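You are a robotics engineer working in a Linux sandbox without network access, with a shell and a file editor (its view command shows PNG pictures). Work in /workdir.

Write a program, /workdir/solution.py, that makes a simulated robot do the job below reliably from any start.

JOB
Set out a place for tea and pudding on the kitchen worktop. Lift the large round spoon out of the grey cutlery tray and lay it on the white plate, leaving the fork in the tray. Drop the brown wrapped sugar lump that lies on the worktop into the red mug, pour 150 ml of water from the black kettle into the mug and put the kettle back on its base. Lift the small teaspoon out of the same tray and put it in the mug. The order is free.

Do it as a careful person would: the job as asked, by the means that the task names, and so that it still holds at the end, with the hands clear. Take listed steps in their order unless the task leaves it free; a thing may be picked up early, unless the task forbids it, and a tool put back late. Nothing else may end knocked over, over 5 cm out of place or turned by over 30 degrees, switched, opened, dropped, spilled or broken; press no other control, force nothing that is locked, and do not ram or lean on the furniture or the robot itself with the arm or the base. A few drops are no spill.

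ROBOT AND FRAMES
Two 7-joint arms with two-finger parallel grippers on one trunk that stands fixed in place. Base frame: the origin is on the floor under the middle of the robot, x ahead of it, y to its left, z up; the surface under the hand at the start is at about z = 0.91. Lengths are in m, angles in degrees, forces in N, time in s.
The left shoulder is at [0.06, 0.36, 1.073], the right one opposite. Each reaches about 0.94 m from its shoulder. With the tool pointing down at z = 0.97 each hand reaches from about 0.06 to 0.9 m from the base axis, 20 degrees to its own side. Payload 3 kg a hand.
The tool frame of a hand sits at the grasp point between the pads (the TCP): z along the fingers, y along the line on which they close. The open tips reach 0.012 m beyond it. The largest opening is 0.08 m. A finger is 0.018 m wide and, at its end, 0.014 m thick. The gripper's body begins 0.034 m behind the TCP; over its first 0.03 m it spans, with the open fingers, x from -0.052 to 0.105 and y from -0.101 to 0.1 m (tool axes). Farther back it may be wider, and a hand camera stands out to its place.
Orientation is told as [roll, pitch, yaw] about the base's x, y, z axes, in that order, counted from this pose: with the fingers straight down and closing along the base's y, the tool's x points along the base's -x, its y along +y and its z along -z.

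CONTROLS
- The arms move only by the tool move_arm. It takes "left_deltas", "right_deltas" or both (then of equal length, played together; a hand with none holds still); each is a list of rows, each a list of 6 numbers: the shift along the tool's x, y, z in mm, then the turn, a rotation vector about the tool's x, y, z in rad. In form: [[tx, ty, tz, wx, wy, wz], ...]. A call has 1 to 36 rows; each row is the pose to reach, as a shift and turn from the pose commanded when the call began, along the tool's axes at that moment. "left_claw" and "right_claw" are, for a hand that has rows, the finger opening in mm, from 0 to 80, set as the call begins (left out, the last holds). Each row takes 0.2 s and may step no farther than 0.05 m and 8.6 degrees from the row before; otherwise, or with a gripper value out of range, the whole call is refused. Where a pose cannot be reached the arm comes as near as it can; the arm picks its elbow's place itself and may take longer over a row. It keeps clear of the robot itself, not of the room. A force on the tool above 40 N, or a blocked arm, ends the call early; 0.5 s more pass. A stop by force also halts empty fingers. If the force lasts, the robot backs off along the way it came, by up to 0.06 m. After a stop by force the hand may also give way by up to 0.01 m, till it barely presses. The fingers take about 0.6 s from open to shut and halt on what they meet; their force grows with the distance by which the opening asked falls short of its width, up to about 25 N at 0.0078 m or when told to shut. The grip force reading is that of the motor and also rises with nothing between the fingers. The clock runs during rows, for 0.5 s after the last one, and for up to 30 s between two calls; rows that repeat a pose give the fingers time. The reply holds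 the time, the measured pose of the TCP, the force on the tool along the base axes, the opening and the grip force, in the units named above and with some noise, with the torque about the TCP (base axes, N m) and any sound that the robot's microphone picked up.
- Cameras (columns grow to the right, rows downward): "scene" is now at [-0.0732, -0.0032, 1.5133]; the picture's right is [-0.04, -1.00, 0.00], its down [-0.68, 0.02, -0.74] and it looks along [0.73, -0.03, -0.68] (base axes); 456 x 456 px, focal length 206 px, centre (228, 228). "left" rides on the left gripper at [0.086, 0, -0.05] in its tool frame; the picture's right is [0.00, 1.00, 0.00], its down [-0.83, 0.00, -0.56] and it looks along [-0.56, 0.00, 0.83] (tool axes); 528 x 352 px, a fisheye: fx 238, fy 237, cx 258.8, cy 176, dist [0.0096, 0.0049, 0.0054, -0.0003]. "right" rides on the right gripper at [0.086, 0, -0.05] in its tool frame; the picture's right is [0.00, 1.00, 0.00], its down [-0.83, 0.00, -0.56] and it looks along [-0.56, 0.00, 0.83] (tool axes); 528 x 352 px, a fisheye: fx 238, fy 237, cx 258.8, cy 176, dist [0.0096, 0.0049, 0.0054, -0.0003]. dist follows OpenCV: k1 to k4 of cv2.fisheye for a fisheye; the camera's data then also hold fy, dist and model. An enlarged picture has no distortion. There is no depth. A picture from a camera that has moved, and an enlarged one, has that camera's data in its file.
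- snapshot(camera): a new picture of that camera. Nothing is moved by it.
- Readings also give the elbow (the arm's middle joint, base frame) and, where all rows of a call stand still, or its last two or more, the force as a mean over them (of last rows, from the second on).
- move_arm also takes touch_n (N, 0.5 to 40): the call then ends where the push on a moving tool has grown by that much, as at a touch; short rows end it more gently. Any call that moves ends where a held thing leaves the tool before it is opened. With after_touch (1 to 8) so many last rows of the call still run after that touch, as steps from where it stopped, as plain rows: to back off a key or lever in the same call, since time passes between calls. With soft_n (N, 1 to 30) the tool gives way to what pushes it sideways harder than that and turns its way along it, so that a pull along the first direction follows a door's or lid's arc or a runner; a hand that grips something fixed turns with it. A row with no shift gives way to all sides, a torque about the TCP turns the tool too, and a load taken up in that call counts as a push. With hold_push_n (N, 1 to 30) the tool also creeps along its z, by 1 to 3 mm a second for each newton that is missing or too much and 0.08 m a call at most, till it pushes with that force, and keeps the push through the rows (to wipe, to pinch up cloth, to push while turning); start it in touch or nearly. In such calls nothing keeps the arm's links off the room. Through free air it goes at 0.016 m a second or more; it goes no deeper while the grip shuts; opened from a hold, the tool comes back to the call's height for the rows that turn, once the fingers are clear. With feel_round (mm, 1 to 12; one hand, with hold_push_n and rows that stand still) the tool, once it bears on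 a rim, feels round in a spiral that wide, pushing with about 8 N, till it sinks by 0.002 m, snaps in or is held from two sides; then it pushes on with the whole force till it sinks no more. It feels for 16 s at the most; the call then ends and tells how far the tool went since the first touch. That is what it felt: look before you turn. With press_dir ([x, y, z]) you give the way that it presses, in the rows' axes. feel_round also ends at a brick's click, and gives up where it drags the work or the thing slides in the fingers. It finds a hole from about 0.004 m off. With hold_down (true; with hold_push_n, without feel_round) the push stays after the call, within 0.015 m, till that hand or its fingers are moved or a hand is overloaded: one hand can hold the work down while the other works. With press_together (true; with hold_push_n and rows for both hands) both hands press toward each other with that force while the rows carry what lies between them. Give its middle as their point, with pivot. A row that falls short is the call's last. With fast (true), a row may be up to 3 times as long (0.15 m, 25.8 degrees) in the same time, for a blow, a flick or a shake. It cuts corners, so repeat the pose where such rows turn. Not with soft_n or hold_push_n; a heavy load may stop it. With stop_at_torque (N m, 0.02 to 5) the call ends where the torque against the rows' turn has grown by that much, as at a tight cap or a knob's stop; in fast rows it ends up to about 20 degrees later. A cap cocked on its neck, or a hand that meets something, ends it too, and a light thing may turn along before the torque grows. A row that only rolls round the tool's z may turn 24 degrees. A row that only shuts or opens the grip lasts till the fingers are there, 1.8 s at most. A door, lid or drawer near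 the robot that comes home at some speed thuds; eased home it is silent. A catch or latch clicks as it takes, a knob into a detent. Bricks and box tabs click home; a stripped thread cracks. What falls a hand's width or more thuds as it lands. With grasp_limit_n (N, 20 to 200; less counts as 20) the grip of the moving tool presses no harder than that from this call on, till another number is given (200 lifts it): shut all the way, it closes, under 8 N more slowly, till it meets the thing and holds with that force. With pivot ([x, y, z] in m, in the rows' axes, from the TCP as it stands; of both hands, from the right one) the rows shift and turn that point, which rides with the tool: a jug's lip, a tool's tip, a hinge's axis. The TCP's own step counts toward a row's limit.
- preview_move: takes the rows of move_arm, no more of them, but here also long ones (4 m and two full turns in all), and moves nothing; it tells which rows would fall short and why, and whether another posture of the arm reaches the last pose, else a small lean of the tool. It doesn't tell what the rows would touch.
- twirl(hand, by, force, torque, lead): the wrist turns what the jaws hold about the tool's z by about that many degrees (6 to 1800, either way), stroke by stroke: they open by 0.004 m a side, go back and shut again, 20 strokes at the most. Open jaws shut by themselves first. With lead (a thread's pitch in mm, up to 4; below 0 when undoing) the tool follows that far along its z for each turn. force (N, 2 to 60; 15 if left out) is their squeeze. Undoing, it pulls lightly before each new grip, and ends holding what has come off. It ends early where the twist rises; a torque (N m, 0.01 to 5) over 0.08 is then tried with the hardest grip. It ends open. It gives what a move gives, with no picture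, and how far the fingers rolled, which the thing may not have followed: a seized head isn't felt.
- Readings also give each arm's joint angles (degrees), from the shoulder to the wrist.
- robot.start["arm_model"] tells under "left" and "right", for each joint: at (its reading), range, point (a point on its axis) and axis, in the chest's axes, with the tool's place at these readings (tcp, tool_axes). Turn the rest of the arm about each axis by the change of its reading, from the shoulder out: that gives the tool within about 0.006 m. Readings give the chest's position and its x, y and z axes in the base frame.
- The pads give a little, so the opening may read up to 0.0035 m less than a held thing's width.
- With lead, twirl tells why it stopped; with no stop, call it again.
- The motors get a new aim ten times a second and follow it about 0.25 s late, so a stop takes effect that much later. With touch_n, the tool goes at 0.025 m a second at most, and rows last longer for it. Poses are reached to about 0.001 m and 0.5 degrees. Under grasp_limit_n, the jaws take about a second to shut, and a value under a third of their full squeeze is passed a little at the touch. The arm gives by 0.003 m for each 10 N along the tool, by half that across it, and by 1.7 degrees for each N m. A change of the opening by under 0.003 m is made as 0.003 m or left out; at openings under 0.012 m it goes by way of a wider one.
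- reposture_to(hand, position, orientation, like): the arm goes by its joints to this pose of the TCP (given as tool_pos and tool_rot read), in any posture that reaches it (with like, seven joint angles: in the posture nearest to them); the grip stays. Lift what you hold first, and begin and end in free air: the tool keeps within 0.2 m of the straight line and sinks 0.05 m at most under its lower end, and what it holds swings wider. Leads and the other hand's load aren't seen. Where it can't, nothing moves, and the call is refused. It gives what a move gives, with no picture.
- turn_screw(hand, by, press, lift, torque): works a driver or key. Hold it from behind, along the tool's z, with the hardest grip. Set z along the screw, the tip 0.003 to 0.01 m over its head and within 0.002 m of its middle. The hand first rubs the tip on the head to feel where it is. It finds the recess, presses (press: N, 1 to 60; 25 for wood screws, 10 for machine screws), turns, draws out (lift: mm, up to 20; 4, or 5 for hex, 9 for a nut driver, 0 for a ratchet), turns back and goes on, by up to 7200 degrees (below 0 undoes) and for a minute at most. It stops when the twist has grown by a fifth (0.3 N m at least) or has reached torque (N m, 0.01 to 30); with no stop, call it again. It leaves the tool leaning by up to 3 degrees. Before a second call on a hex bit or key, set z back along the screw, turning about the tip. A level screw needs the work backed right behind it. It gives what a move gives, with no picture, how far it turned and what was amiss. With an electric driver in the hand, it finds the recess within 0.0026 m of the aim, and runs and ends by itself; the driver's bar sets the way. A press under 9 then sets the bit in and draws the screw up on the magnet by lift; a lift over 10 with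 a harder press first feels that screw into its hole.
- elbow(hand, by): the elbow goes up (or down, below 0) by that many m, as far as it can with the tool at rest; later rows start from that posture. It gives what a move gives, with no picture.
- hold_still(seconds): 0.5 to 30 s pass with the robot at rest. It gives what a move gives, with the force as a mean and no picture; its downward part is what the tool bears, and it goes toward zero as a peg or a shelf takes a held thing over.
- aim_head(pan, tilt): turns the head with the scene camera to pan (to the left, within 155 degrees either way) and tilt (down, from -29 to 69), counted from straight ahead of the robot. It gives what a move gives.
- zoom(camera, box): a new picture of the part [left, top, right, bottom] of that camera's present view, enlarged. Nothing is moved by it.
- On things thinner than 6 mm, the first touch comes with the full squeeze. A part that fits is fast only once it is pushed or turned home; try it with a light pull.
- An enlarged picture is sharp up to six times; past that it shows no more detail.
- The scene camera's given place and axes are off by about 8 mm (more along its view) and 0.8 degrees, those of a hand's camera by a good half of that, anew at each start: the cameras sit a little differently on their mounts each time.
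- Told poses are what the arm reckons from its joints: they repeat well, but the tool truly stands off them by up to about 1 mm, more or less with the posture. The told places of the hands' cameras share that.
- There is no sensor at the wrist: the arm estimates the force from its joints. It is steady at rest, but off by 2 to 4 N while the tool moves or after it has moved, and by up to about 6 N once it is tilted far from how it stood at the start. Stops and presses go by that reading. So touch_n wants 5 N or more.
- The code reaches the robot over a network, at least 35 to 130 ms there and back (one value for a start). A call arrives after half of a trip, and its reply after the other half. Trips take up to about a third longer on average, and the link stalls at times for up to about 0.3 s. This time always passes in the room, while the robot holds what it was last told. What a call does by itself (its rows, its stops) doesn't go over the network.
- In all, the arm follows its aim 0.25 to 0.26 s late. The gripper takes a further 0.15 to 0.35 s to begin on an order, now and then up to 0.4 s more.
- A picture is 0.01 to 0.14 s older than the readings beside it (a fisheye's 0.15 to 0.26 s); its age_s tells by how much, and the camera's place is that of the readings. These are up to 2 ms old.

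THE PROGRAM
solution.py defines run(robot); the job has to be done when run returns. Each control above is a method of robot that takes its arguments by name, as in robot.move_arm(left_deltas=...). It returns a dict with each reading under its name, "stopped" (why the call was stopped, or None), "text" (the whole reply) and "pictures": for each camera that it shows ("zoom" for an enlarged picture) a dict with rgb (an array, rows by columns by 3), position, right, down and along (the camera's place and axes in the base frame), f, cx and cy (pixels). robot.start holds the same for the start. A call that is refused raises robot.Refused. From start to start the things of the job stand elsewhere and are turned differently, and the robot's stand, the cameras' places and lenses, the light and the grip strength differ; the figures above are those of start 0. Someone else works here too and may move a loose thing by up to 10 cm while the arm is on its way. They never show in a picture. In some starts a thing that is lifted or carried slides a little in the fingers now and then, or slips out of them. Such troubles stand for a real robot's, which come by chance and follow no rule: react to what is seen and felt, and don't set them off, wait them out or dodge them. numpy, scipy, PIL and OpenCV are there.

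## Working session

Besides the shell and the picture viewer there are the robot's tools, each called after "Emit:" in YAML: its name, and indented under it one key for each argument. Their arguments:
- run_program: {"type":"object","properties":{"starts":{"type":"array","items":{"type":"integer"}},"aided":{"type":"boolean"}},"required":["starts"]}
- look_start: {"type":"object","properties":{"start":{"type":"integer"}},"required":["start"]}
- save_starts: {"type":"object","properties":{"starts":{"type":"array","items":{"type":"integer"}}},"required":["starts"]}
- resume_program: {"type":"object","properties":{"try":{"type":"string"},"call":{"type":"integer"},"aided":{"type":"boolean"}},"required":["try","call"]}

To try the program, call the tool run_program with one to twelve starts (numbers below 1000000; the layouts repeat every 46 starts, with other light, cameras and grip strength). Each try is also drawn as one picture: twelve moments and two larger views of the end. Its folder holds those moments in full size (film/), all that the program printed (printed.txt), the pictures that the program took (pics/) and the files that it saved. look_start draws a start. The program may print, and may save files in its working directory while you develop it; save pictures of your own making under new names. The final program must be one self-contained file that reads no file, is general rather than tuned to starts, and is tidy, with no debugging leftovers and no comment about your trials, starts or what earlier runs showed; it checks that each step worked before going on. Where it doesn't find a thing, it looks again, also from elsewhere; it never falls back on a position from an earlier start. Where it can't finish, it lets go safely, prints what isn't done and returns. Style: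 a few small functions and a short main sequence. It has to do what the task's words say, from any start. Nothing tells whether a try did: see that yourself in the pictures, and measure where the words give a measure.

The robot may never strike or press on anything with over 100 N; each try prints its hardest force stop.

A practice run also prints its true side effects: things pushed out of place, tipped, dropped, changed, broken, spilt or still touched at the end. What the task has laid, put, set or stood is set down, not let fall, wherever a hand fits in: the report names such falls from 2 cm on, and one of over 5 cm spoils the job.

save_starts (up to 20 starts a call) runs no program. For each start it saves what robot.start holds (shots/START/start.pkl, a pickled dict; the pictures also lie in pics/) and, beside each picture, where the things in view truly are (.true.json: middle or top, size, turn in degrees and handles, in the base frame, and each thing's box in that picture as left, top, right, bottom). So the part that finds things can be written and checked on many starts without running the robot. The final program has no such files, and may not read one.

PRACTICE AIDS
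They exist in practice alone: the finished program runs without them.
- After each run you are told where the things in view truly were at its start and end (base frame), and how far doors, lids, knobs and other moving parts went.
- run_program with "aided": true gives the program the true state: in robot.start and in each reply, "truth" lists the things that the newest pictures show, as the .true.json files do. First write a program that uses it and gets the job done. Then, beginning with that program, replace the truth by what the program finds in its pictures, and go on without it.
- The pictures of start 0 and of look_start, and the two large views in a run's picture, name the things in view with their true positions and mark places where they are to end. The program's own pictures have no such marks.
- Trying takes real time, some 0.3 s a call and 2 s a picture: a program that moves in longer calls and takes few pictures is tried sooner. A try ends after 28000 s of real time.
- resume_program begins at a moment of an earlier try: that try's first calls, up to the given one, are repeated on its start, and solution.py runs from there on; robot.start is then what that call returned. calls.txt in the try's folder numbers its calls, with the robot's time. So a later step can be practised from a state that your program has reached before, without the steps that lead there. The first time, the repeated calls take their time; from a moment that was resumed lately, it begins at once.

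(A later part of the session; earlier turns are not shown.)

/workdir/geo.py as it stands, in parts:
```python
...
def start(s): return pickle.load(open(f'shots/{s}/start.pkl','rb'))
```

```bash
cd /workdir; cat geo.py layouts.py rect.py mont.py; for r in runs/013*; do echo == $r; cut -c1-260 $r/printed.txt | tail -60; done
```

```text
import json,pickle,numpy as np,cv2
from layouts import truth
def load(path):
    p=json.load(open(path.replace('.png','.json')))
    for k in ('position','right','down','along'): p[k]=np.array(p[k])
    p['rgb']=cv2.imread(path)[...,::-1].copy(); return p
def proj(p,X):
    d=np.asarray(X,float)-p['position']; x,y,z=d@p['right'],d@p['down'],d@p['along']
    if p.get('model')=='fisheye':
        r=np.hypot(x,y)+1e-12; th=np.arctan2(r,z); k=p['dist']
        td=th*(1+k[0]*th**2+k[1]*th**4+k[2]*th**6+k[3]*th**8)
        return np.stack([p['cx']+p['f']*td*x/r,p['cy']+p['fy']*td*y/r],-1)
    return np.stack([p['cx']+p['f']*x/z,p['cy']+p.get('fy',p['f'])*y/z],-1)
def ray(p,uv):
    uv=np.asarray(uv,float); x=(uv[...,0]-p['cx'])/p['f']; y=(uv[...,1]-p['cy'])/p.get('fy',p['f'])
    z=np.ones_like(x)
    if p.get('model')=='fisheye':
        td=np.hypot(x,y)+1e-12; th=td.copy(); k=p['dist']
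        for _ in range(8): th=td/(1+k[0]*th**2+k[1]*th**4+k[2]*th**6+k[3]*th**8)
        x,y,z=np.sin(th)*x/td,np.sin(th)*y/td,np.cos(th)
    return x[...,None]*p['right']+y[...,None]*p['down']+z[...,None]*p['along']
def onz(p,uv,z):
    d=ray(p,uv); return p['position']+d*((z-p['position'][2])/d[...,2])[...,None]
def kframe(s):
    k=truth(s%46)['kettle']; a=np.radians(k['yaw']+78)
    R=np.array([[np.cos(a),-np.sin(a),0],[np.sin(a),np.cos(a),0],[0,0,1]])
    o=np.array([*k['centre'][:2],0])+R@np.array([-0.006,0.029,0])
    return o,R
def start(s): return pickle.load(open(f'shots/{s}/start.pkl','rb'))
import json,pickle,glob,numpy as np
def truth(s):
    th={}
    for c in ['scene','left','right']:
        for t in json.load(open(f'shots/{s}/pics/000_{c}.true.json'))['things']:
            th[t['name']]=t
    return th
if __name__=='__main__':
  seen=set()
  for s in range(46):
    for n,t in truth(s).items():
        if n not in seen: seen.add(n); print(s,t)
  for s in range(46):
    th=truth(s); k=th['kettle']; a=np.radians(k['yaw']+78); R=np.array([[np.cos(a),np.sin(a)],[-np.sin(a),np.cos(a)]])
    o=np.array(k['centre'][:2])
    f=lambda p:R@(np.array(p[:2])-o)
    out=f'{s:2d} robot {f([0,0]).round(3)} {np.degrees(a):.0f} '
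    for n in ['spoon tray','spoon','teaspoon','side plate','wrapped sugar lump','mug']:
        if n in th: out+=f"{n[:6]} {f(th[n]['centre']).round(3)} "
    d=pickle.load(open(f'shots/{s}/start.pkl','rb'))
    print(out, 'mugyaw',round(th['mug']['yaw']-np.degrees(a)),th['mug']['size'],th['kettle']['size'],d['pictures']['scene']['f'],d['pictures']['left']['f'])
from geo import *
def rectify(p,o,a,b,ra,rb,res=0.0004,grid=0.01,gamma=0.6):
    A=np.arange(ra[0],ra[1],res); B=np.arange(rb[1],rb[0],-res)
    P=np.array(o)+A[None,:,None]*np.array(a)+B[:,None,None]*np.array(b)
    uv=proj(p,P).astype(np.float32)
    im=cv2.remap(p['rgb'][...,::-1].copy(),uv[...,0],uv[...,1],cv2.INTER_CUBIC)
    im=(255*(im/255.)**gamma).astype(np.uint8)
    if grid:
        ov=im.copy()
        for x in np.arange(np.ceil(ra[0]/grid),ra[1]/grid):
            u=int(round((x*grid-ra[0])/res)); cv2.line(ov,(u,0),(u,len(B)),(0,255,255),1)
        for y in np.arange(np.ceil(rb[0]/grid),rb[1]/grid):
            v=int(round((rb[1]-y*grid)/res)); cv2.line(ov,(0,v),(len(A),v),(0,255,255),1)
        im=cv2.addWeighted(im,0.8,ov,0.2,0)
        for x in np.arange(np.ceil(ra[0]/grid/2)*2,ra[1]/grid,2):
            cv2.putText(im,f'{x*grid*1000:.0f}',(int((x*grid-ra[0])/res)-10,12),0,0.38,(0,0,255),1)
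        for y in np.arange(np.ceil(rb[0]/grid/2)*2,rb[1]/grid,2):
            cv2.putText(im,f'{y*grid*1000:.0f}',(0,int((rb[1]-y*grid)/res)+4),0,0.38,(0,0,255),1)
    return im
import sys,cv2,numpy as np
def montage(files,out,cols=3,size=None,gamma=1.0):
    ims=[]
    for f in files:
        im=cv2.imread(f) if isinstance(f,str) else f
        if gamma!=1: im=(255*(im/255.)**gamma).astype(np.uint8)
        if size: s=size/max(im.shape[:2]); im=cv2.resize(im,None,fx=s,fy=s,interpolation=cv2.INTER_CUBIC if s>1 else cv2.INTER_AREA)
        if isinstance(f,str): cv2.putText(im,'/'.join([f.split('/')[-3][-9:],f.split('/')[-1]]) if f.count('/')>=2 else f,(3,14),0,0.45,(0,255,255),1)
        ims.append(im)
    H=max(i.shape[0] for i in ims);W=max(i.shape[1] for i in ims)
    rows=(len(ims)+cols-1)//cols
    g=np.zeros((rows*H,cols*W,3),np.uint8)
    for k,i in enumerate(ims): g[k//cols*H:k//cols*H+i.shape[0],k%cols*W:k%cols*W+i.shape[1]]=i
    cv2.imwrite(out,g)
if __name__=='__main__':
    import argparse
    a=argparse.ArgumentParser(); a.add_argument('out'); a.add_argument('files',nargs='+'); a.add_argument('-c',type=int,default=3); a.add_argument('-s',type=int); a.add_argument('-g',type=float,default=1)
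    a=a.parse_args(); montage(a.files,a.out,a.c,a.s,a.g)
== runs/013_start110
VARIANT -78 50 1.075
via [ 27. -41.  13. 140.  74.  44.  -3.] 0.0
travel [ 27. -41.  13. 140.  74.  44.  -3.] 5.3 right [0.3519, 0.0064, 1.307] [64.7, -13.4, -3.9] F [-2.2, -1.2, 1.0] M [-0.08, 0.08, 0.25] w 0.0801 0.0 q [28.6, -40.7, 12.3, 140.3, 73.0, 43.5, -3.3]
travel [ 37.  35. -36.  96. 137.  54.  50.] 8.2 right [0.8388, -0.1874, 1.0785] [1.9, 87.0, -136.9] F [0.1, -3.2, -0.3] M [0.23, 0.35, 0.43] w 0.0801 0.0 q [35.3, 34.3, -33.8, 96.2, 136.2, 53.8, 49.5]
shut tcp in kettle [101.3  14.2 146.7] tool z [50.9 -3.1] roll -0.2 tilt [-0.1  0.1] w 0.0 15.7 F [-1.7, -2.1, -0.3] [0.15, 0.19, 0.33]
0.03 tcp in kettle [ 98.2  14.4 164.6] tool z [53.1 -1.8] roll -1.4 tilt [ 1.9 -0.2] w 0.0036 21.0 F [-1.0, -2.7, -9.8] [-0.87, -0.21, 0.19]
0.11 tcp in kettle [ 98.4  14.4 164.9] tool z [53.6 -1.8] roll -1.3 tilt [1.4 0. ] w 0.0036 21.0 F [-1.1, -2.2, -11.3] [-0.82, 0.06, 0.32]
[(-1, 20), (-1, 30), (-1, 40), (-1, 50), (-1, 60), (-1, 70), (np.float64(-0.08), 80), (np.float64(-0.103), 90), (np.float64(-0.118), 100), (np.float64(-0.143), 110), (np.float64(-0.18), 120), (np.float64(-0.204), 130)]
STOP stopped in row 8 (right hand): the force on the tool passed its limit at 40 N (the readings are from after the stop); the commanded pose is now the measured one
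over tcp in kettle [ 98.8  15.5 164.4] tool z [54.8 -0.8] roll -2.5 tilt [ 5.3 -1.1] w 0.0043 20.8 F [-1.3, -0.9, -11.0] [-0.55, 0.19, 0.37]
STOP stopped in row 2 (right hand): the arm was blocked; the commanded pose is now the measured one
30 df -1.6 tcp in kettle [ 98.5  15.  165. ] tool z [55.5 -0.7] roll -2.2 tilt [ 5.6 -1.3] w 0.0043 21.3 F [-1.8, -1.5, -11.9] [-0.56, -0.09, 0.14]
STOP stopped in row 3 (right hand): the force on the tool passed its limit at 40 N (the readings are from after the stop); the commanded pose is now the measured one
45 df -0.4 tcp in kettle [ 98.8  14.9 164.8] tool z [55.5 -0.5] roll -2.5 tilt [ 7.1 -1.1] w 0.0044 20.7 F [-1.6, -2.0, -11.2] [-0.58, 0.16, 0.35]
STOP stopped in row 2 (right hand): the arm was blocked; the commanded pose is now the measured one
55 df -0.2 tcp in kettle [ 98.9  15.4 165.1] tool z [55.7 -0.3] roll -2.6 tilt [ 8.4 -1.1] w 0.0044 21.6 F [0.4, -3.3, -11.8] [-0.49, 0.12, 0.5]
STOP stopped in row 4 (right hand): the force on the tool passed its limit at 40 N (the readings are from after the stop); the commanded pose is now the measured one
62 df -0.7 tcp in kettle [ 98.8  15.  165. ] tool z [55.7 -0.3] roll -2.7 tilt [12.  -1.6] w 0.0044 21.3 F [-0.9, -1.8, -11.6] [-0.47, 0.04, 0.16]
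STOP stopped in row 2 (right hand): the arm was blocked; the commanded pose is now the measured one
68 df 0.6 tcp in kettle [ 98.5  15.2 164.6] tool z [55.8 -0.3] roll -2.8 tilt [12.7 -1.6] w 0.0044 20.9 F [-0.2, -2.4, -9.9] [-0.52, 0.03, 0.39]
t: 48.4
left_tool_pos: [0.4223, -0.0023, 1.2025]
left_tool_rot: [0.0, 0.0, -60.1]
left_contact_force: [0.6, -1.4, 0.1]
left_mean force: [0.68, -1.44, 0.43]
left_wrist_torque: [0.2, 0.07, 0.15]
left_width: 0.0801
left_gripper_force: 0.0
left_joint angles: [34.1, -9.2, 10.1, 109.5, 1.6, 79.6, -16.3]
left_elbow: [0.0763, 0.331, 1.3979]
right_tool_pos: [0.757, -0.1979, 1.1801]
right_tool_rot: [37.9, 78.9, -97.6]
right_contact_force: [-0.2, -2.4, -9.9]
right_mean force: [-0.29, -2.52, -9.85]
right_wrist_torque: [-0.52, 0.03, 0.39]
right_width: 0.0044
right_gripper_force: 20.9
right_joint angles: [42.5, 11.5, -36.8, 109.4, 116.3, 43.7, 50.6]
right_elbow: [0.1871, -0.3099, 1.37]
the right wrist leant on something, up to 7 N
chest position: [0.0002, 0.0001, 1.0729]
chest axes: [[1.0, 0.0, -0.0002], [0.0, 1.0, -0.0002], [0.0002, 0.0002, 1.0]]
head pan, tilt: [-0.1, 47.0]
stops so far: 6, the hardest at 40 N [{'name': 'spoon', 'centre': [0.6, 0.225, 0.917], 'size': [0.19, 0.034, 0.006], 'yaw': 0.0, 'tilt': 0, 'foot_top_z': [0.914, 0.92]}, {'name': 'side plate', 'centre': [0.632, 0.041, 0.921], 'size': [0.19, 0.19, 0.022], 'yaw'
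STOP stopped in row 2 (right hand): the force on the tool passed its limit at 40 N (the readings are from after the stop); the commanded pose is now the measured one
back tcp in kettle [ 98.7  15.3 164.6] tool z [55.7 -0.1] roll -2.7 tilt [14.1 -1.8] w 0.0044 21.0 F [0.0, -2.8, -12.2] [-0.62, -0.07, 0.4]
== runs/013_start156
VARIANT -78 50 1.05
via [ 32. -16.   1. 138. 106.  44.  18.] 0.0
travel [ 32. -16.   1. 138. 106.  44.  18.] 6.3 right [0.4796, 0.0047, 1.1732] [69.7, 49.4, -29.7] F [1.7, -3.3, 3.6] M [-0.17, 0.78, 0.29] w 0.08 0.1 q [30.0, -16.3, 2.9, 138.2, 106.0, 44.2, 18.5]
travel [ 36.  37. -35.  97. 139.  56.  48.] 8.6 right [0.8391, -0.1891, 1.0528] [-1.6, 87.0, -140.4] F [4.0, -1.0, 3.5] M [-0.06, 1.04, 0.32] w 0.08 0.0 q [34.2, 36.3, -32.9, 96.5, 138.1, 55.5, 47.6]
shut tcp in kettle [102.6  14.1 123.1] tool z [51.2 -2.9] roll 0.2 tilt [0.  0.1] w 0.0 16.2 F [4.3, -0.2, 3.2] [-0.07, 0.74, 0.71]
0.03 tcp in kettle [103.4  14.6 127.1] tool z [55.7  3. ] roll -5.8 tilt [ 8.8 -1.9] w 0.0012 22.2 F [1.2, -0.2, -6.7] [-1.03, 0.56, 0.3]
0.11 tcp in kettle [103.7  15.  127.8] tool z [56.   3.3] roll -6.2 tilt [ 8.2 -1.8] w 0.0014 21.7 F [2.9, -1.0, -5.9] [-1.09, 0.6, 0.4]
[(-1, 20), (-1, 30), (-1, 40), (-1, 50), (-1, 60), (np.float64(-0.065), 70), (np.float64(-0.091), 80), (np.float64(-0.114), 90), (np.float64(-0.131), 100), (np.float64(-0.146), 110), (np.float64(-0.18), 120), (np.float64(-0.213), 130)]
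STOP stopped in row 8 (right hand): the arm was blocked; the commanded pose is now the measured one
over tcp in kettle [104.4  15.2 128.5] tool z [58.   3.9] roll -7.2 tilt [10.1 -1.9] w 0.002 21.6 F [3.2, -2.2, -7.3] [-0.93, 0.49, 0.55]
STOP stopped in row 2 (right hand): the arm was blocked; the commanded pose is now the measured one
30 df 1.2 tcp in kettle [104.1  15.7 128.3] tool z [58.1  4.1] roll -7.7 tilt [10.8 -1.6] w 0.0022 22.8 F [5.4, -0.7, -6.3] [-0.98, 0.74, 0.53]
t: 32.5
left_tool_pos: [0.4231, -0.0024, 1.2029]
left_tool_rot: [0.1, -0.1, -59.9]
left_contact_force: [0.5, 0.4, -0.5]
left_mean force: [0.55, 0.38, -0.54]
left_wrist_torque: [-0.24, 0.23, -0.16]
left_width: 0.08
left_gripper_force: 0.0
left_joint angles: [27.1, -9.6, 16.4, 109.5, 2.7, 79.5, -17.1]
left_elbow: [0.0722, 0.3281, 1.398]
right_tool_pos: [0.7817, -0.1994, 1.1592]
right_tool_rot: [10.9, 87.0, -126.9]
right_contact_force: [5.4, -0.7, -6.3]
right_mean force: [5.43, -0.61, -6.37]
right_wrist_torque: [-0.98, 0.74, 0.53]
right_width: 0.0022
right_gripper_force: 22.8
right_joint angles: [39.4, 17.6, -35.6, 107.1, 127.6, 49.5, 50.1]
right_elbow: [0.214, -0.2959, 1.354]
the right wrist leant on something, up to 4 N
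chest position: [0.0004, 0.0, 1.0729]
chest axes: [[1.0, 0.0, -0.0003], [0.0, 1.0, 0.0], [0.0003, 0.0, 1.0]]
head pan, tilt: [6.9, 41.3]
stops so far: 2 [{'name': 'spoon', 'centre': [0.6, 0.225, 0.917], 'size': [0.19, 0.034, 0.006], 'yaw': 0.0, 'tilt': 0, 'foot_top_z': [0.914, 0.92]}, {'name': 'side plate', 'centre': [0.632, 0.041, 0.921], 'size': [0.19, 0.19, 0.022], 'yaw': 77.0, 'tilt': 0, 'f
STOP stopped in row 3 (right hand): the arm was blocked; the commanded pose is now the measured one
back tcp in kettle [104.8  16.1 128.9] tool z [60.2  4.9] roll -8.3 tilt [14.6 -3. ] w 0.0028 21.5 F [4.0, 0.1, -7.9] [-0.75, 0.61, 0.49]
== runs/013_start18
VARIANT -108 25 1.05
via [ 43. -22.  -6. 148.  58.  52.  19.] 0.0
travel [ 43. -22.  -6. 148.  58.  52.  19.] 5.2 right [0.3518, -0.0152, 1.0789] [41.6, 25.6, -8.2] F [1.0, -2.7, 1.5] M [-0.01, 0.06, 0.03] w 0.0801 0.0 q [42.0, -22.1, -4.5, 148.1, 58.5, 52.2, 18.5]
travel [ 36.  37. -35.  97. 139.  56.  48.] 7.9 right [0.839, -0.1886, 1.0531] [-2.4, 86.9, -141.3] F [-0.7, -1.3, 0.1] M [-0.22, -0.04, -0.17] w 0.0801 0.0 q [37.5, 37.6, -36.9, 96.7, 139.3, 56.6, 49.2]
shut tcp in kettle [ 98.3   8.6 122.5] tool z [27.1 -2.8] roll -0.1 tilt [0.1 0. ] w 0.0 26.9 F [1.2, -4.9, -0.8] [0.0, -0.06, -0.08]
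0.03 tcp in kettle [ 98.7   9.5 128.2] tool z [30.9  2. ] roll 0.0 tilt [ 4.7 -2.8] w 0.0 29.7 F [0.6, -1.8, -12.8] [-0.87, -0.06, -0.11]
0.11 tcp in kettle [ 98.9   9.2 128.8] tool z [31.4  2.4] roll 0.3 tilt [ 3.8 -2.9] w 0.0 29.8 F [0.2, -1.6, -11.8] [-1.06, 0.04, -0.07]
[(-1, 20), (-1, 30), (-1, 40), (-1, 50), (-1, 60), (np.float64(-0.077), 70), (np.float64(-0.105), 80), (np.float64(-0.13), 90), (np.float64(-0.149), 100), (np.float64(-0.194), 110), (np.float64(-0.245), 120), (np.float64(-0.218), 130)]
STOP stopped in row 8 (right hand): the force on the tool passed its limit at 40 N (the readings are from after the stop); the commanded pose is now the measured one
over tcp in kettle [ 98.7   9.7 128.5] tool z [31.4  2.8] roll 0.1 tilt [ 6.  -2.6] w 0.0 30.7 F [1.1, -2.8, -12.1] [-0.95, 0.09, 0.09]
STOP stopped in row 2 (right hand): the arm was blocked; the commanded pose is now the measured one
30 df 0.4 tcp in kettle [ 99.    9.2 128.5] tool z [32.  3.] roll 0.3 tilt [ 6.1 -2.5] w 0.0 30.4 F [-0.6, -0.9, -11.6] [-1.0, -0.02, -0.16]
STOP stopped in row 2 (right hand): the arm was blocked; the commanded pose is now the measured one
45 df -0.1 tcp in kettle [ 98.8   9.6 128.4] tool z [31.9  2.8] roll 0.1 tilt [ 6.2 -2.5] w 0.0 30.5 F [-0.3, -1.4, -11.0] [-0.98, 0.03, -0.19]
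STOP stopped in row 3 (right hand): the arm was blocked; the commanded pose is now the measured one
55 df 0.0 tcp in kettle [ 99.    9.6 128.7] tool z [32.2  3.1] roll 0.4 tilt [ 7.9 -2.8] w 0.0 30.2 F [0.7, -1.9, -13.7] [-0.72, -0.07, 0.03]
STOP stopped in row 2 (right hand): the arm was blocked; the commanded pose is now the measured one
62 df 1.5 tcp in kettle [ 99.    9.9 128.7] tool z [32.3  3.2] roll 0.4 tilt [ 8.6 -3. ] w 0.0 30.9 F [0.4, -2.3, -12.5] [-0.78, 0.11, 0.03]
t: 49.5
left_tool_pos: [0.4231, -0.0024, 1.202]
left_tool_rot: [0.0, 0.0, -59.8]
left_contact_force: [0.3, -0.6, -0.6]
left_mean force: [0.33, -0.64, -0.59]
left_wrist_torque: [0.11, 0.02, -0.04]
left_width: 0.0801
left_gripper_force: 0.0
left_joint angles: [27.9, -9.3, 15.7, 109.4, 2.5, 79.6, -16.8]
left_elbow: [0.0739, 0.3272, 1.398]
right_tool_pos: [0.7216, -0.1893, 1.1555]
right_tool_rot: [23.8, 83.8, -110.0]
right_contact_force: [0.4, -2.3, -12.5]
right_mean force: [0.39, -2.22, -12.55]
right_wrist_torque: [-0.78, 0.11, 0.03]
right_width: 0.0
right_gripper_force: 30.9
right_joint angles: [43.9, 7.4, -37.0, 117.8, 121.7, 47.7, 46.1]
right_elbow: [0.171, -0.3221, 1.3781]
the right wrist leant on something, up to 8 N
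chest position: [0.0006, 0.0002, 1.0731]
chest axes: [[1.0, 0.0, -0.0003], [0.0, 1.0, -0.0002], [0.0003, 0.0002, 1.0]]
head pan, tilt: [-0.1, 43.0]
stops so far: 5, the hardest at 40 N [{'name': 'spoon', 'centre': [0.6, 0.225, 0.917], 'size': [0.19, 0.034, 0.006], 'yaw': 0.0, 'tilt': 0, 'foot_top_z': [0.914, 0.92]}, {'name': 'side plate', 'centre': [0.632, 0.041, 0.921], 'size': [0.19, 0.19, 0.022], 'yaw'
STOP stopped in row 2 (right hand): the force on the tool passed its limit at 40 N (the readings are from after the stop); the commanded pose is now the measured one
back tcp in kettle [ 99.3   9.7 128.8] tool z [32.6  3.5] roll 0.4 tilt [10.6 -3.2] w 0.0 30.4 F [0.6, -2.1, -12.3] [-0.99, -0.03, 0.03]
== runs/013_start64
Traceback (most recent call last):
  File "solution.py", line 7, in run
    yaw,phi,zg=[(-78,50,1.075),(-78,50,1.05),(-108,25,1.05),(-108,25,1.085)][variant(4)]; print('VARIANT',yaw,phi,zg)
                                                                             ~~~~~~~^^^
  File "/workdir/dev.py", line 88, in variant
    f='/workdir/mine/counter'; i=int(open(f).read()) if os.path.exists(f) else 0
                                 ~~~^^^^^^^^^^^^^^^^
ValueError: invalid literal for int() with base 10: ''
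```

View /workdir/start0/pics/000_scene.png

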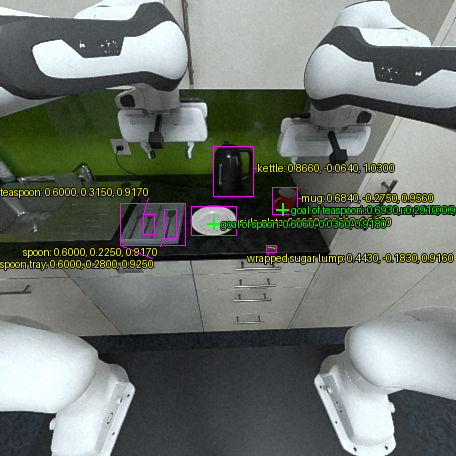

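```bash
cd /workdir; ls runs/013_start18 runs/013_start18/film runs/013_start18/pics; python3 layouts.py | cut -c1-230
```

```text
runs/013_start18:
calls.txt
film
film.png
pics
printed.txt
solution.py

runs/013_start18/film:
00_0s.png
01_5s.png
02_11s.png
03_17s.png
04_21s.png
05_30s.png
06_30s.png
07_35s.png
08_42s.png
09_49s.png
10_50s.png
11_51s.png

runs/013_start18/pics:
000_left.json
000_left.png
000_right.json
000_right.png
000_scene.json
000_scene.png
014_scene.json
014_scene.png
019_scene.json
019_scene.png
020_zoom.json
020_zoom.png
034_left.json
034_left.png
035_zoom.json
035_zoom.png
036_right.json
036_right.png
037_zoom.json
037_zoom.png
038_scene.json
038_scene.png
039_zoom.json
039_zoom.png
041_left.json
041_left.png
042_zoom.json
042_zoom.png
0 {'name': 'spoon', 'centre': [0.6, 0.225, 0.917], 'size': [0.19, 0.034, 0.006], 'yaw': 0.0, 'tilt': 0, 'foot_top_z': [0.914, 0.92], 'box': [431, 138, 463, 205]}
0 {'name': 'side plate', 'centre': [0.606, 0.036, 0.921], 'size': [0.19, 0.19, 0.022], 'yaw': 86.0, 'tilt': 0, 'foot_top_z': [0.91, 0.932], 'box': [346, 138, 423, 215]}
0 {'name': 'wrapped sugar lump', 'centre': [0.443, -0.183, 0.916], 'size': [0.034, 0.022, 0.012], 'yaw': 79.0, 'tilt': 0, 'foot_top_z': [0.91, 0.922], 'box': [279, 88, 304, 107]}
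0 {'name': 'mug', 'centre': [0.684, -0.275, 0.956], 'size': [0.117, 0.078, 0.092], 'yaw': 120.0, 'tilt': 0, 'foot_top_z': [0.91, 1.002], 'handles': [[0.658, -0.231, 0.962]], 'box': [210, 197, 265, 254]}
0 {'name': 'kettle', 'centre': [0.866, -0.064, 1.03], 'size': [0.206, 0.148, 0.208], 'yaw': -78.0, 'tilt': 0, 'foot_top_z': [0.926, 1.134], 'handles': [[0.884, -0.149, 1.049]], 'box': [288, 236, 387, 335]}
0 {'name': 'teaspoon', 'centre': [0.6, 0.315, 0.917], 'size': [0.13, 0.023, 0.006], 'yaw': 0.0, 'tilt': 0, 'foot_top_z': [0.914, 0.92], 'box': [458, 152, 480, 194]}
0 {'name': 'spoon tray', 'centre': [0.6, 0.28, 0.925], 'size': [0.215, 0.23, 0.03], 'yaw': 90.0, 'tilt': 0, 'foot_top_z': [0.91, 0.94], 'box': [414, 125, 506, 218]}
1 {'name': 'kettle lid', 'centre': [0.711, -0.089, 1.136], 'handles': [[0.708, -0.076, 1.158]], 'moves': 'turns', 'axis': [0.98, 0.21, 0.0], 'pivot': [0.719, -0.129, 1.135], 'now': -0.0, 'shut_open': [0.0, 82.0], 'box': [304, 280,
1 {'name': 'kettle switch', 'centre': [0.63, -0.157, 0.948], 'handles': [[0.626, -0.16, 0.952]], 'moves': 'turns', 'axis': [0.67, -0.74, 0.0], 'pivot': [0.659, -0.131, 0.948], 'now': 0.0, 'shut_open': [0.0, 14.0], 'box': [278, 181
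1 {'name': 'fork', 'centre': [0.45, 0.315, 0.917], 'size': [0.19, 0.022, 0.006], 'yaw': 0.0, 'tilt': 0, 'foot_top_z': [0.914, 0.92], 'box': [457, 67, 505, 155]}
8 {'name': 'kettle base', 'centre': [0.81, -0.035, 0.921], 'size': [0.172, 0.172, 0.023], 'yaw': -78.0, 'tilt': 0, 'foot_top_z': [0.91, 0.933], 'box': [314, 166, 392, 220]}
14 {'name': 'kettle cord', 'centre': [0.847, 0.234, 0.945], 'corners': [[0.857, 0.429, 1.032], [0.79, -0.05, 0.917], [0.79, -0.05, 0.917], [0.897, 0.422, 1.075]], 'top_z': 1.076, 'box': [358, 213, 487, 295]}
45 {'name': 'dishwasher rinse key', 'centre': [0.335, 0.44, 0.835], 'handles': [[0.333, 0.438, 0.835]], 'moves': 'slides', 'axis': [0.71, 0.71, 0.0], 'now': -0.0, 'shut_open': [0.0, 0.003], 'box': [448, 8, 461, 21]}
 0 robot [-0.866  0.064] 0 spoon  [-0.266  0.344] spoon [-0.266  0.289] teaspo [-0.266  0.379] side p [-0.26  0.1 ] wrappe [-0.423 -0.119] mug [-0.182 -0.211]  mugyaw 120 [0.117, 0.078, 0.092] [0.206, 0.148, 0.208] 205.8 238.0
 1 robot [-0.716  0.114] 0 spoon  [-0.266  0.344] spoon [-0.266  0.289] teaspo [-0.266  0.379] side p [-0.306  0.104] wrappe [-0.182 -0.273] mug [-0.2  -0.08]  mugyaw 64 [0.117, 0.078, 0.092] [0.206, 0.148, 0.208] 189.3 238.0
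 2 robot [-0.866  0.164] 0 spoon  [-0.266  0.344] spoon [-0.266  0.289] teaspo [-0.266  0.379] side p [-0.224  0.126] wrappe [-0.376 -0.127] mug [-0.188 -0.175]  mugyaw 142 [0.117, 0.078, 0.092] [0.206, 0.148, 0.208] 193.6 238.0
 3 robot [-0.866 -0.036] 0 spoon  [-0.266  0.344] spoon [-0.266  0.289] teaspo [-0.266  0.379] side p [-0.234  0.113] wrappe [-0.262 -0.218] mug [-0.169 -0.29 ]  mugyaw -117 [0.117, 0.078, 0.092] [0.206, 0.148, 0.208] 177.9 238.0
 4 robot [-0.766  0.164] 0 spoon  [-0.266  0.344] spoon [-0.266  0.289] teaspo [-0.266  0.379] side p [-0.236  0.097] wrappe [-0.135 -0.283] mug [-0.246 -0.112]  mugyaw -43 [0.117, 0.078, 0.092] [0.206, 0.148, 0.208] 189.0 238.0
 5 robot [-0.766  0.364] 0 spoon  [-0.266  0.344] spoon [-0.266  0.289] teaspo [-0.266  0.379] side p [-0.349  0.094] wrappe [-0.235 -0.045] mug [-0.224 -0.27 ]  mugyaw 106 [0.117, 0.078, 0.092] [0.206, 0.148, 0.208] 216.5 238.0
 6 robot [-0.966  0.164] 45 spoon  [-0.266  0.344] spoon [-0.266  0.288] teaspo [-0.266  0.379] side p [-0.317  0.097] wrappe [-0.21  -0.298] mug [-0.387 -0.254]  mugyaw 84 [0.117, 0.078, 0.092] [0.206, 0.148, 0.208] 229.7 238.0
 7 robot [-0.916  0.014] 0 spoon  [-0.266  0.344] spoon [-0.266  0.289] teaspo [-0.266  0.379] side p [-0.321  0.079] wrappe [-0.109 -0.266] mug [-0.27  -0.189]  mugyaw -167 [0.117, 0.078, 0.092] [0.206, 0.148, 0.208] 201.0 238.0
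 8 robot [-0.816  0.064] 0 spoon  [-0.266  0.344] spoon [-0.266  0.289] teaspo [-0.266  0.379] side p [-0.297  0.033] wrappe [-0.234 -0.129] mug [-0.197 -0.264]  mugyaw -137 [0.117, 0.078, 0.092] [0.206, 0.148, 0.208] 169.9 238.0
 9 robot [-0.716  0.314] 0 spoon  [-0.266  0.344] spoon [-0.266  0.289] teaspo [-0.266  0.379] side p [-0.343  0.115] wrappe [-0.192 -0.298] mug [-0.36  -0.095]  mugyaw 40 [0.117, 0.078, 0.092] [0.206, 0.148, 0.208] 218.6 238.0
10 robot [-0.866  0.064] 0 spoon [-0.266  0.289] teaspo [-0.266  0.379] side p [-0.359  0.05 ] wrappe [-0.379 -0.217] mug [-0.133 -0.222]  mugyaw -135 [0.117, 0.078, 0.092] [0.206, 0.148, 0.208] 175.9 238.0
11 robot [-0.866  0.064] 0 spoon  [-0.266  0.344] spoon [-0.266  0.289] teaspo [-0.266  0.379] side p [-0.279  0.089] wrappe [-0.207 -0.164] mug [-0.324 -0.236]  mugyaw 27 [0.117, 0.078, 0.092] [0.206, 0.148, 0.208] 177.0 238.0
12 robot [-0.666  0.164] 0 spoon  [-0.266  0.344] spoon [-0.266  0.289] teaspo [-0.266  0.379] side p [-0.355  0.075] wrappe [-0.295 -0.284] mug [-0.248 -0.109]  mugyaw 32 [0.117, 0.078, 0.092] [0.206, 0.148, 0.208] 176.0 238.0
13 robot [-0.766  0.264] 0 spoon  [-0.266  0.344] spoon [-0.266  0.289] teaspo [-0.266  0.379] side p [-0.253  0.106] wrappe [-0.318 -0.225] mug [-0.354 -0.112]  mugyaw 87 [0.117, 0.078, 0.092] [0.206, 0.148, 0.208] 175.4 238.0
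14 robot [-0.766  0.164] 0 spoon  [-0.266  0.344] spoon [-0.266  0.289] teaspo [-0.266  0.379] side p [-0.306  0.104] wrappe [-0.235 -0.083] mug [-0.381 -0.083]  mugyaw -12 [0.117, 0.078, 0.092] [0.206, 0.148, 0.208] 198.7 238.0
15 robot [-0.816  0.114] 0 spoon  [-0.266  0.344] spoon [-0.266  0.289] teaspo [-0.266  0.379] side p [-0.341  0.111] wrappe [-0.234 -0.226] mug [-0.202 -0.07 ]  mugyaw -146 [0.117, 0.078, 0.092] [0.206, 0.148, 0.208] 193.9 238.0
16 robot [-0.866 -0.036] 0 spoon [-0.266  0.289] teaspo [-0.266  0.379] side p [-0.264  0.113] wrappe [-0.267 -0.325] mug [-0.192 -0.152]  mugyaw 70 [0.117, 0.078, 0.092] [0.206, 0.148, 0.208] 225.2 238.0
17 robot [-0.766  0.264] 0 spoon  [-0.266  0.344] spoon [-0.266  0.289] teaspo [-0.266  0.379] side p [-0.266  0.076] wrappe [-0.137 -0.228] mug [-0.31  -0.306]  mugyaw 179 [0.117, 0.078, 0.092] [0.206, 0.148, 0.208] 170.1 238.0
18 robot [-0.866  0.064] 0 spoon  [-0.266  0.344] spoon [-0.266  0.289] teaspo [-0.266  0.379] side p [-0.234  0.105] wrappe [-0.195 -0.244] mug [-0.324 -0.111]  mugyaw -7 [0.117, 0.078, 0.092] [0.206, 0.148, 0.208] 204.2 238.0
19 robot [-0.866  0.064] 0 spoon  [-0.266  0.344] spoon [-0.266  0.289] teaspo [-0.266  0.379] side p [-0.265  0.105] wrappe [-0.122 -0.259] mug [-0.194 -0.161]  mugyaw -171 [0.117, 0.078, 0.092] [0.206, 0.148, 0.208] 170.3 238.0
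20 robot [-0.866  0.014] 0 spoon  [-0.266  0.344] spoon [-0.266  0.289] teaspo [-0.266  0.379] side p [-0.278  0.101] wrappe [-0.42  -0.304] mug [-0.248 -0.251]  mugyaw -179 [0.117, 0.078, 0.092] [0.206, 0.148, 0.208] 191.8 238.0
21 robot [-0.716  0.114] 0 spoon  [-0.266  0.344] spoon [-0.266  0.289] teaspo [-0.266  0.379] side p [-0.315  0.1  ] wrappe [-0.102 -0.193] mug [-0.343 -0.112]  mugyaw -176 [0.117, 0.078, 0.092] [0.206, 0.148, 0.208] 196.3 238.0
22 robot [-0.816  0.114] 0 spoon  [-0.266  0.344] spoon [-0.266  0.289] teaspo [-0.266  0.379] side p [-0.265  0.094] wrappe [-0.174 -0.115] mug [-0.382 -0.229]  mugyaw 106 [0.117, 0.078, 0.092] [0.206, 0.148, 0.208] 217.2 238.0
23 robot [-0.916  0.014] 0 spoon  [-0.266  0.344] spoon [-0.266  0.289] teaspo [-0.266  0.379] side p [-0.231  0.037] wrappe [-0.4   -0.076] mug [-0.295 -0.268]  mugyaw -98 [0.117, 0.078, 0.092] [0.206, 0.148, 0.208] 172.4 238.0
24 robot [-0.816  0.114] 0 spoon  [-0.266  0.344] spoon [-0.266  0.289] teaspo [-0.266  0.379] side p [-0.306  0.104] wrappe [-0.169 -0.205] mug [-0.317 -0.068]  mugyaw -25 [0.117, 0.078, 0.092] [0.206, 0.148, 0.208] 225.4 238.0
25 robot [-0.866 -0.036] 0 spoon  [-0.266  0.344] spoon [-0.266  0.289] teaspo [-0.266  0.379] side p [-0.306  0.104] wrappe [-0.214 -0.035] mug [-0.129 -0.253]  mugyaw 138 [0.117, 0.078, 0.092] [0.206, 0.148, 0.208] 172.6 238.0
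26 robot [-0.866  0.064] 0 spoon  [-0.266  0.344] spoon [-0.266  0.289] teaspo [-0.266  0.379] side p [-0.354  0.099] wrappe [-0.357 -0.225] mug [-0.231 -0.079]  mugyaw -114 [0.117, 0.078, 0.092] [0.206, 0.148, 0.208] 236.1 238.0
27 robot [-0.716  0.114] 0 spoon  [-0.266  0.344] spoon [-0.266  0.289] teaspo [-0.266  0.379] side p [-0.281  0.114] wrappe [-0.219 -0.171] mug [-0.246 -0.058]  mugyaw -1 [0.117, 0.078, 0.092] [0.206, 0.148, 0.208] 181.8 238.0
28 robot [-0.866  0.064] 0 spoon  [-0.266  0.344] spoon [-0.266  0.289] teaspo [-0.266  0.379] side p [-0.306  0.104] wrappe [-0.236 -0.194] mug [-0.209 -0.09 ]  mugyaw -152 [0.117, 0.078, 0.092] [0.206, 0.148, 0.208] 220.3 238.0
29 robot [-0.816  0.114] 0 spoon  [-0.266  0.344] spoon [-0.266  0.289] teaspo [-0.266  0.379] side p [-0.335  0.091] wrappe [-0.291 -0.286] mug [-0.338 -0.12 ]  mugyaw -27 [0.117, 0.078, 0.092] [0.206, 0.148, 0.208] 172.9 238.0
30 robot [-0.866 -0.036] 0 spoon  [-0.266  0.344] spoon [-0.266  0.289] teaspo [-0.266  0.379] side p [-0.296  0.11 ] wrappe [-0.088 -0.231] mug [-0.372 -0.289]  mugyaw 132 [0.117, 0.078, 0.092] [0.206, 0.148, 0.208] 187.2 238.0
31 robot [-0.666  0.264] 0 spoon  [-0.266  0.344] spoon [-0.266  0.289] teaspo [-0.266  0.379] side p [-0.295  0.05 ] wrappe [-0.123 -0.148] mug [-0.179 -0.289]  mugyaw 21 [0.117, 0.078, 0.092] [0.206, 0.148, 0.208] 206.1 238.0
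32 robot [-0.816  0.114] 0 spoon  [-0.266  0.344] spoon [-0.266  0.289] teaspo [-0.266  0.379] side p [-0.327  0.077] wrappe [-0.257 -0.259] mug [-0.36  -0.232]  mugyaw -159 [0.117, 0.078, 0.092] [0.206, 0.148, 0.208] 227.1 238.0
33 robot [-0.816  0.114] 0 spoon  [-0.266  0.344] spoon [-0.266  0.289] teaspo [-0.266  0.379] side p [-0.242  0.083] wrappe [-0.388 -0.148] mug [-0.159 -0.209]  mugyaw -100 [0.117, 0.078, 0.092] [0.206, 0.148, 0.208] 189.6 238.0
34 robot [-0.866  0.014] 0 spoon  [-0.266  0.344] spoon [-0.266  0.289] teaspo [-0.266  0.379] side p [-0.293  0.081] wrappe [-0.381 -0.174] mug [-0.233 -0.126]  mugyaw -132 [0.117, 0.078, 0.092] [0.206, 0.148, 0.208] 204.5 238.0
35 robot [-0.866  0.064] 0 spoon  [-0.266  0.344] spoon [-0.266  0.289] teaspo [-0.266  0.379] side p [-0.236  0.103] wrappe [-0.165 -0.238] mug [-0.265 -0.281]  mugyaw -75 [0.117, 0.078, 0.092] [0.206, 0.148, 0.208] 215.8 238.0
36 robot [-0.816  0.314] 0 spoon  [-0.266  0.344] spoon [-0.266  0.289] teaspo [-0.266  0.379] side p [-0.288  0.067] wrappe [-0.309 -0.168] mug [-0.251 -0.308]  mugyaw -172 [0.117, 0.078, 0.092] [0.206, 0.148, 0.208] 199.0 238.0
37 robot [-0.866  0.014] 0 spoon  [-0.266  0.344] spoon [-0.266  0.289] teaspo [-0.266  0.379] side p [-0.259  0.105] wrappe [-0.376 -0.057] mug [-0.248 -0.087]  mugyaw -114 [0.117, 0.078, 0.092] [0.206, 0.148, 0.208] 176.7 238.0
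38 robot [-0.816  0.114] 0 spoon  [-0.266  0.344] spoon [-0.266  0.289] teaspo [-0.266  0.379] side p [-0.28   0.093] wrappe [-0.231 -0.265] mug [-0.209 -0.108]  mugyaw 57 [0.117, 0.078, 0.092] [0.206, 0.148, 0.208] 217.8 238.0
39 robot [-0.866  0.064] 0 spoon  [-0.266  0.344] spoon [-0.266  0.289] teaspo [-0.266  0.379] side p [-0.309  0.086] wrappe [-0.406 -0.199] mug [-0.2   -0.123]  mugyaw -153 [0.117, 0.078, 0.092] [0.206, 0.148, 0.208] 201.2 238.0
40 robot [-0.716  0.114] 0 spoon  [-0.266  0.344] spoon [-0.266  0.289] teaspo [-0.266  0.379] side p [-0.306  0.104] wrappe [-0.205 -0.199] mug [-0.216 -0.076]  mugyaw 52 [0.117, 0.078, 0.092] [0.206, 0.148, 0.208] 203.0 238.0
41 robot [-0.866  0.014] 0 spoon  [-0.266  0.344] spoon [-0.266  0.289] teaspo [-0.266  0.379] side p [-0.306  0.104] wrappe [-0.397 -0.193] mug [-0.215 -0.098]  mugyaw -36 [0.117, 0.078, 0.092] [0.206, 0.148, 0.208] 205.0 238.0
42 robot [-0.716  0.214] 0 spoon  [-0.266  0.344] spoon [-0.266  0.289] teaspo [-0.266  0.379] side p [-0.264  0.058] wrappe [-0.11  -0.183] mug [-0.296 -0.3  ]  mugyaw -168 [0.117, 0.078, 0.092] [0.206, 0.148, 0.208] 215.5 238.0
43 robot [-0.866  0.014] 0 spoon [-0.266  0.289] teaspo [-0.266  0.379] side p [-0.334  0.072] wrappe [-0.334 -0.261] mug [-0.22  -0.168]  mugyaw 17 [0.117, 0.078, 0.092] [0.206, 0.148, 0.208] 177.3 238.0
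44 robot [-0.866  0.014] 0 spoon  [-0.266  0.344] spoon [-0.266  0.289] teaspo [-0.266  0.379] side p [-0.278  0.074] wrappe [-0.14  -0.303] mug [-0.225 -0.111]  mugyaw 124 [0.117, 0.078, 0.092] [0.206, 0.148, 0.208] 183.0 238.0
45 robot [-0.966  0.363] 45 spoon  [-0.266  0.344] spoon [-0.266  0.288] teaspo [-0.267  0.378] side p [-0.309  0.045] wrappe [-0.227 -0.203] mug [-0.333 -0.289]  mugyaw 66 [0.117, 0.078, 0.092] [0.206, 0.148, 0.208] 172.2 238.0
```

View /workdir/runs/013_start18/film.png

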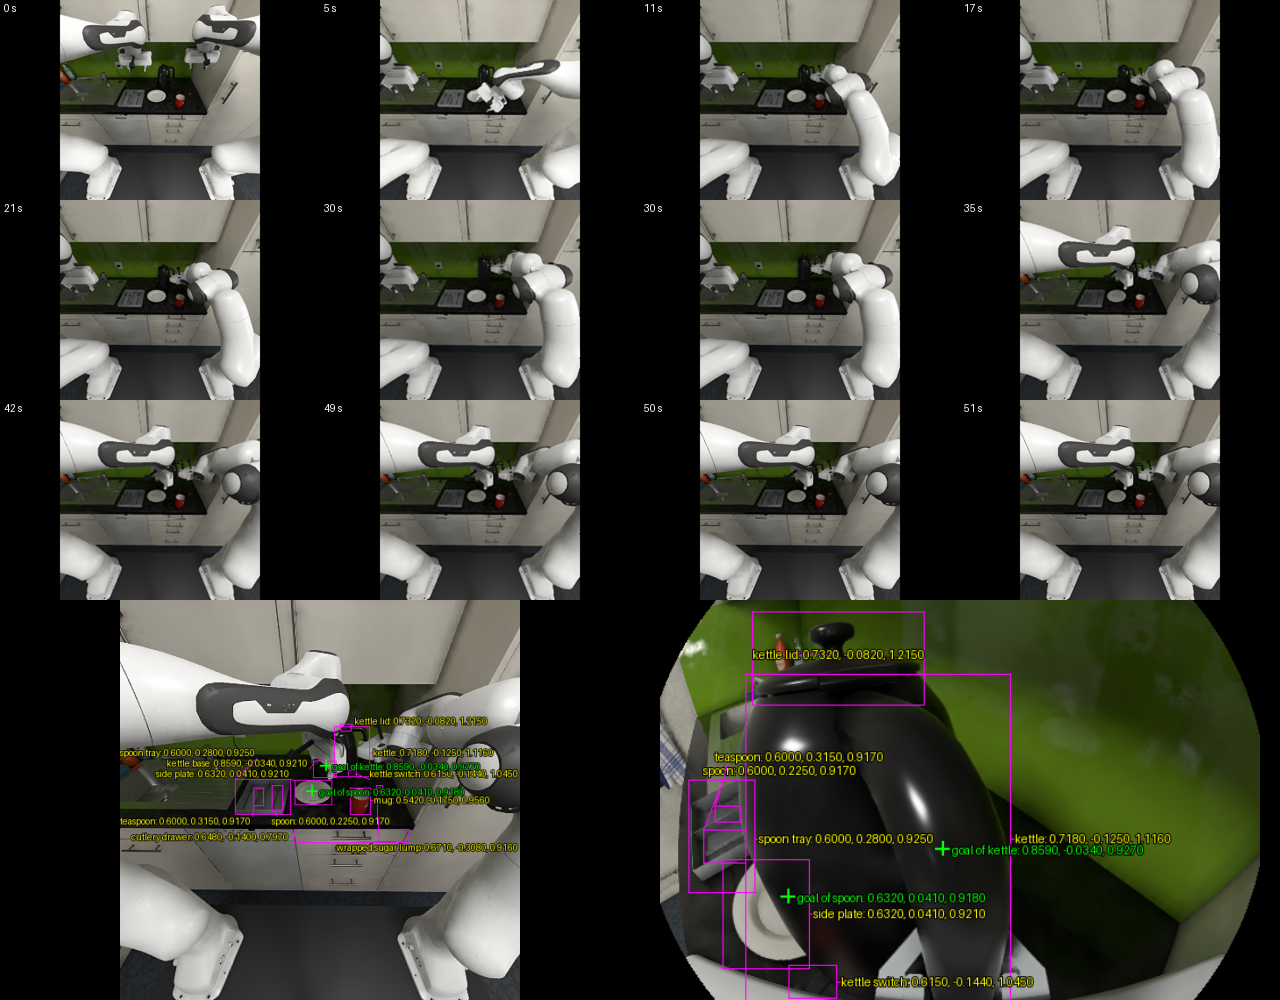

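```bash
cd /workdir; cat reach.py; python3 -c "
import geo
s=geo.start(0)
print(s.keys()); print(s['arm_model'])
"; nproc; free -g
```

```text
from geo import *
from kin import *
from dev import rot,tool,X,Y,Z
import sys
rng=np.random.default_rng(0)
hd=rot(Z,-78)@X
def best(A,o,K,p,Q,n=60):
    q,e=A.ik(p,Q,rng.uniform(A.lo,A.hi,(n,7)))
    q=q[e<1e-3]
    if not len(q): return None,None
    c=(roomdist(A.spheres(q),o,K)-A.r).min(-1)
    m=np.minimum(q-A.lo,A.hi-q).min(-1)
    i=np.argmax(np.minimum(c,.06)+np.minimum(m,30)*.001)
    return q[i],c[i]
if __name__=='__main__':
  for s in map(int,sys.argv[2:]):
    st=start(s); o,K=kframe(s); A=Arm(st,sys.argv[1]); print('start',s)
    for phi in (0,30,45,60):
        for pitch in (0,20,45):
            out=f'phi {phi} pitch {pitch}: '
            for spin in (0,180):
                p=o+K@(hd*.115+[0,0,1.075]); Q=K@tool(102-phi,90-pitch,spin)
                q,c=best(A,o,K,p,Q)
                out+=f'   {q.round().astype(int)} {c:.3f}' if q is not None else '   -'
            print(out)
dict_keys(['stopped', 'text', 't', 'left_tool_pos', 'left_tool_rot', 'left_contact_force', 'left_wrist_torque', 'left_width', 'left_gripper_force', 'left_joint angles', 'left_elbow', 'right_tool_pos', 'right_tool_rot', 'right_contact_force', 'right_wrist_torque', 'right_width', 'right_gripper_force', 'right_joint angles', 'right_elbow', 'chest position', 'chest axes', 'head pan, tilt', 'pictures', 'arm_model'])
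{'left': {'at': [18.36, -15.89, 8.96, 105.23, 2.62, 90.47, 26.94], 'range': [[-164.0, 164.0], [-99.0, 99.0], [-164.0, 164.0], [6.0, 174.0], [-164.0, 164.0], [-33.0, 179.0], [-209.0, 119.0]], 'point': [[0.06, 0.36, 0.0], [0.06, 0.36, 0.0], [-0.0221, 0.3873, 0.3039], [0.0482, 0.3504, 0.3262], [0.3881, 0.1732, 0.4119], [0.3881, 0.1732, 0.4119], [0.4664, 0.1329, 0.3049]], 'axis': [[0.0, 0.0, -1.0], [0.315, 0.9491, 0.0], [0.2598, -0.0862, -0.9618], [0.4533, 0.8903, 0.0426], [-0.891, 0.454, -0.0084], [0.4541, 0.891, -0.0031], [0.0012, 0.0029, 1.0]], 'slides': [False, False, False, False, False, False, False], 'tcp': [0.4663, 0.1327, 0.2049], 'tool_axes': [[-1.0, 0.0011, 0.0012], [0.0011, 1.0, -0.0029], [-0.0012, -0.0029, -1.0]]}, 'right': {'at': [10.03, -30.95, 6.12, 121.64, 3.26, 89.12, 15.39], 'range': [[-164.0, 164.0], [-99.0, 99.0], [-164.0, 164.0], [6.0, 174.0], [-164.0, 164.0], [-33.0, 179.0], [-209.0, 119.0]], 'point': [[0.06, -0.36, 0.0], [0.06, -0.36, 0.0], [-0.1, -0.3883, 0.271], [-0.0323, -0.3674, 0.3132], [0.3382, -0.2618, 0.39], [0.3382, -0.2618, 0.39], [0.4231, -0.2384, 0.2831]], 'axis': [[0.0, 0.0, 1.0], [-0.1742, 0.9847, 0.0], [-0.5064, -0.0896, 0.8576], [-0.2632, 0.9632, -0.0548], [0.9647, 0.2628, -0.0145], [-0.2628, 0.9648, 0.002], [0.0003, 0.0022, -1.0]], 'slides': [False, False, False, False, False, False, False], 'tcp': [0.4231, -0.2382, 0.1831], 'tool_axes': [[-1.0, 0.0026, -0.0003], [0.0026, 1.0, 0.0022], [0.0003, 0.0022, -1.0]]}}
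2
               total        used        free      shared  buff/cache   available
Mem:               3           0           3           0           0           3
Swap:              0           0           0
```

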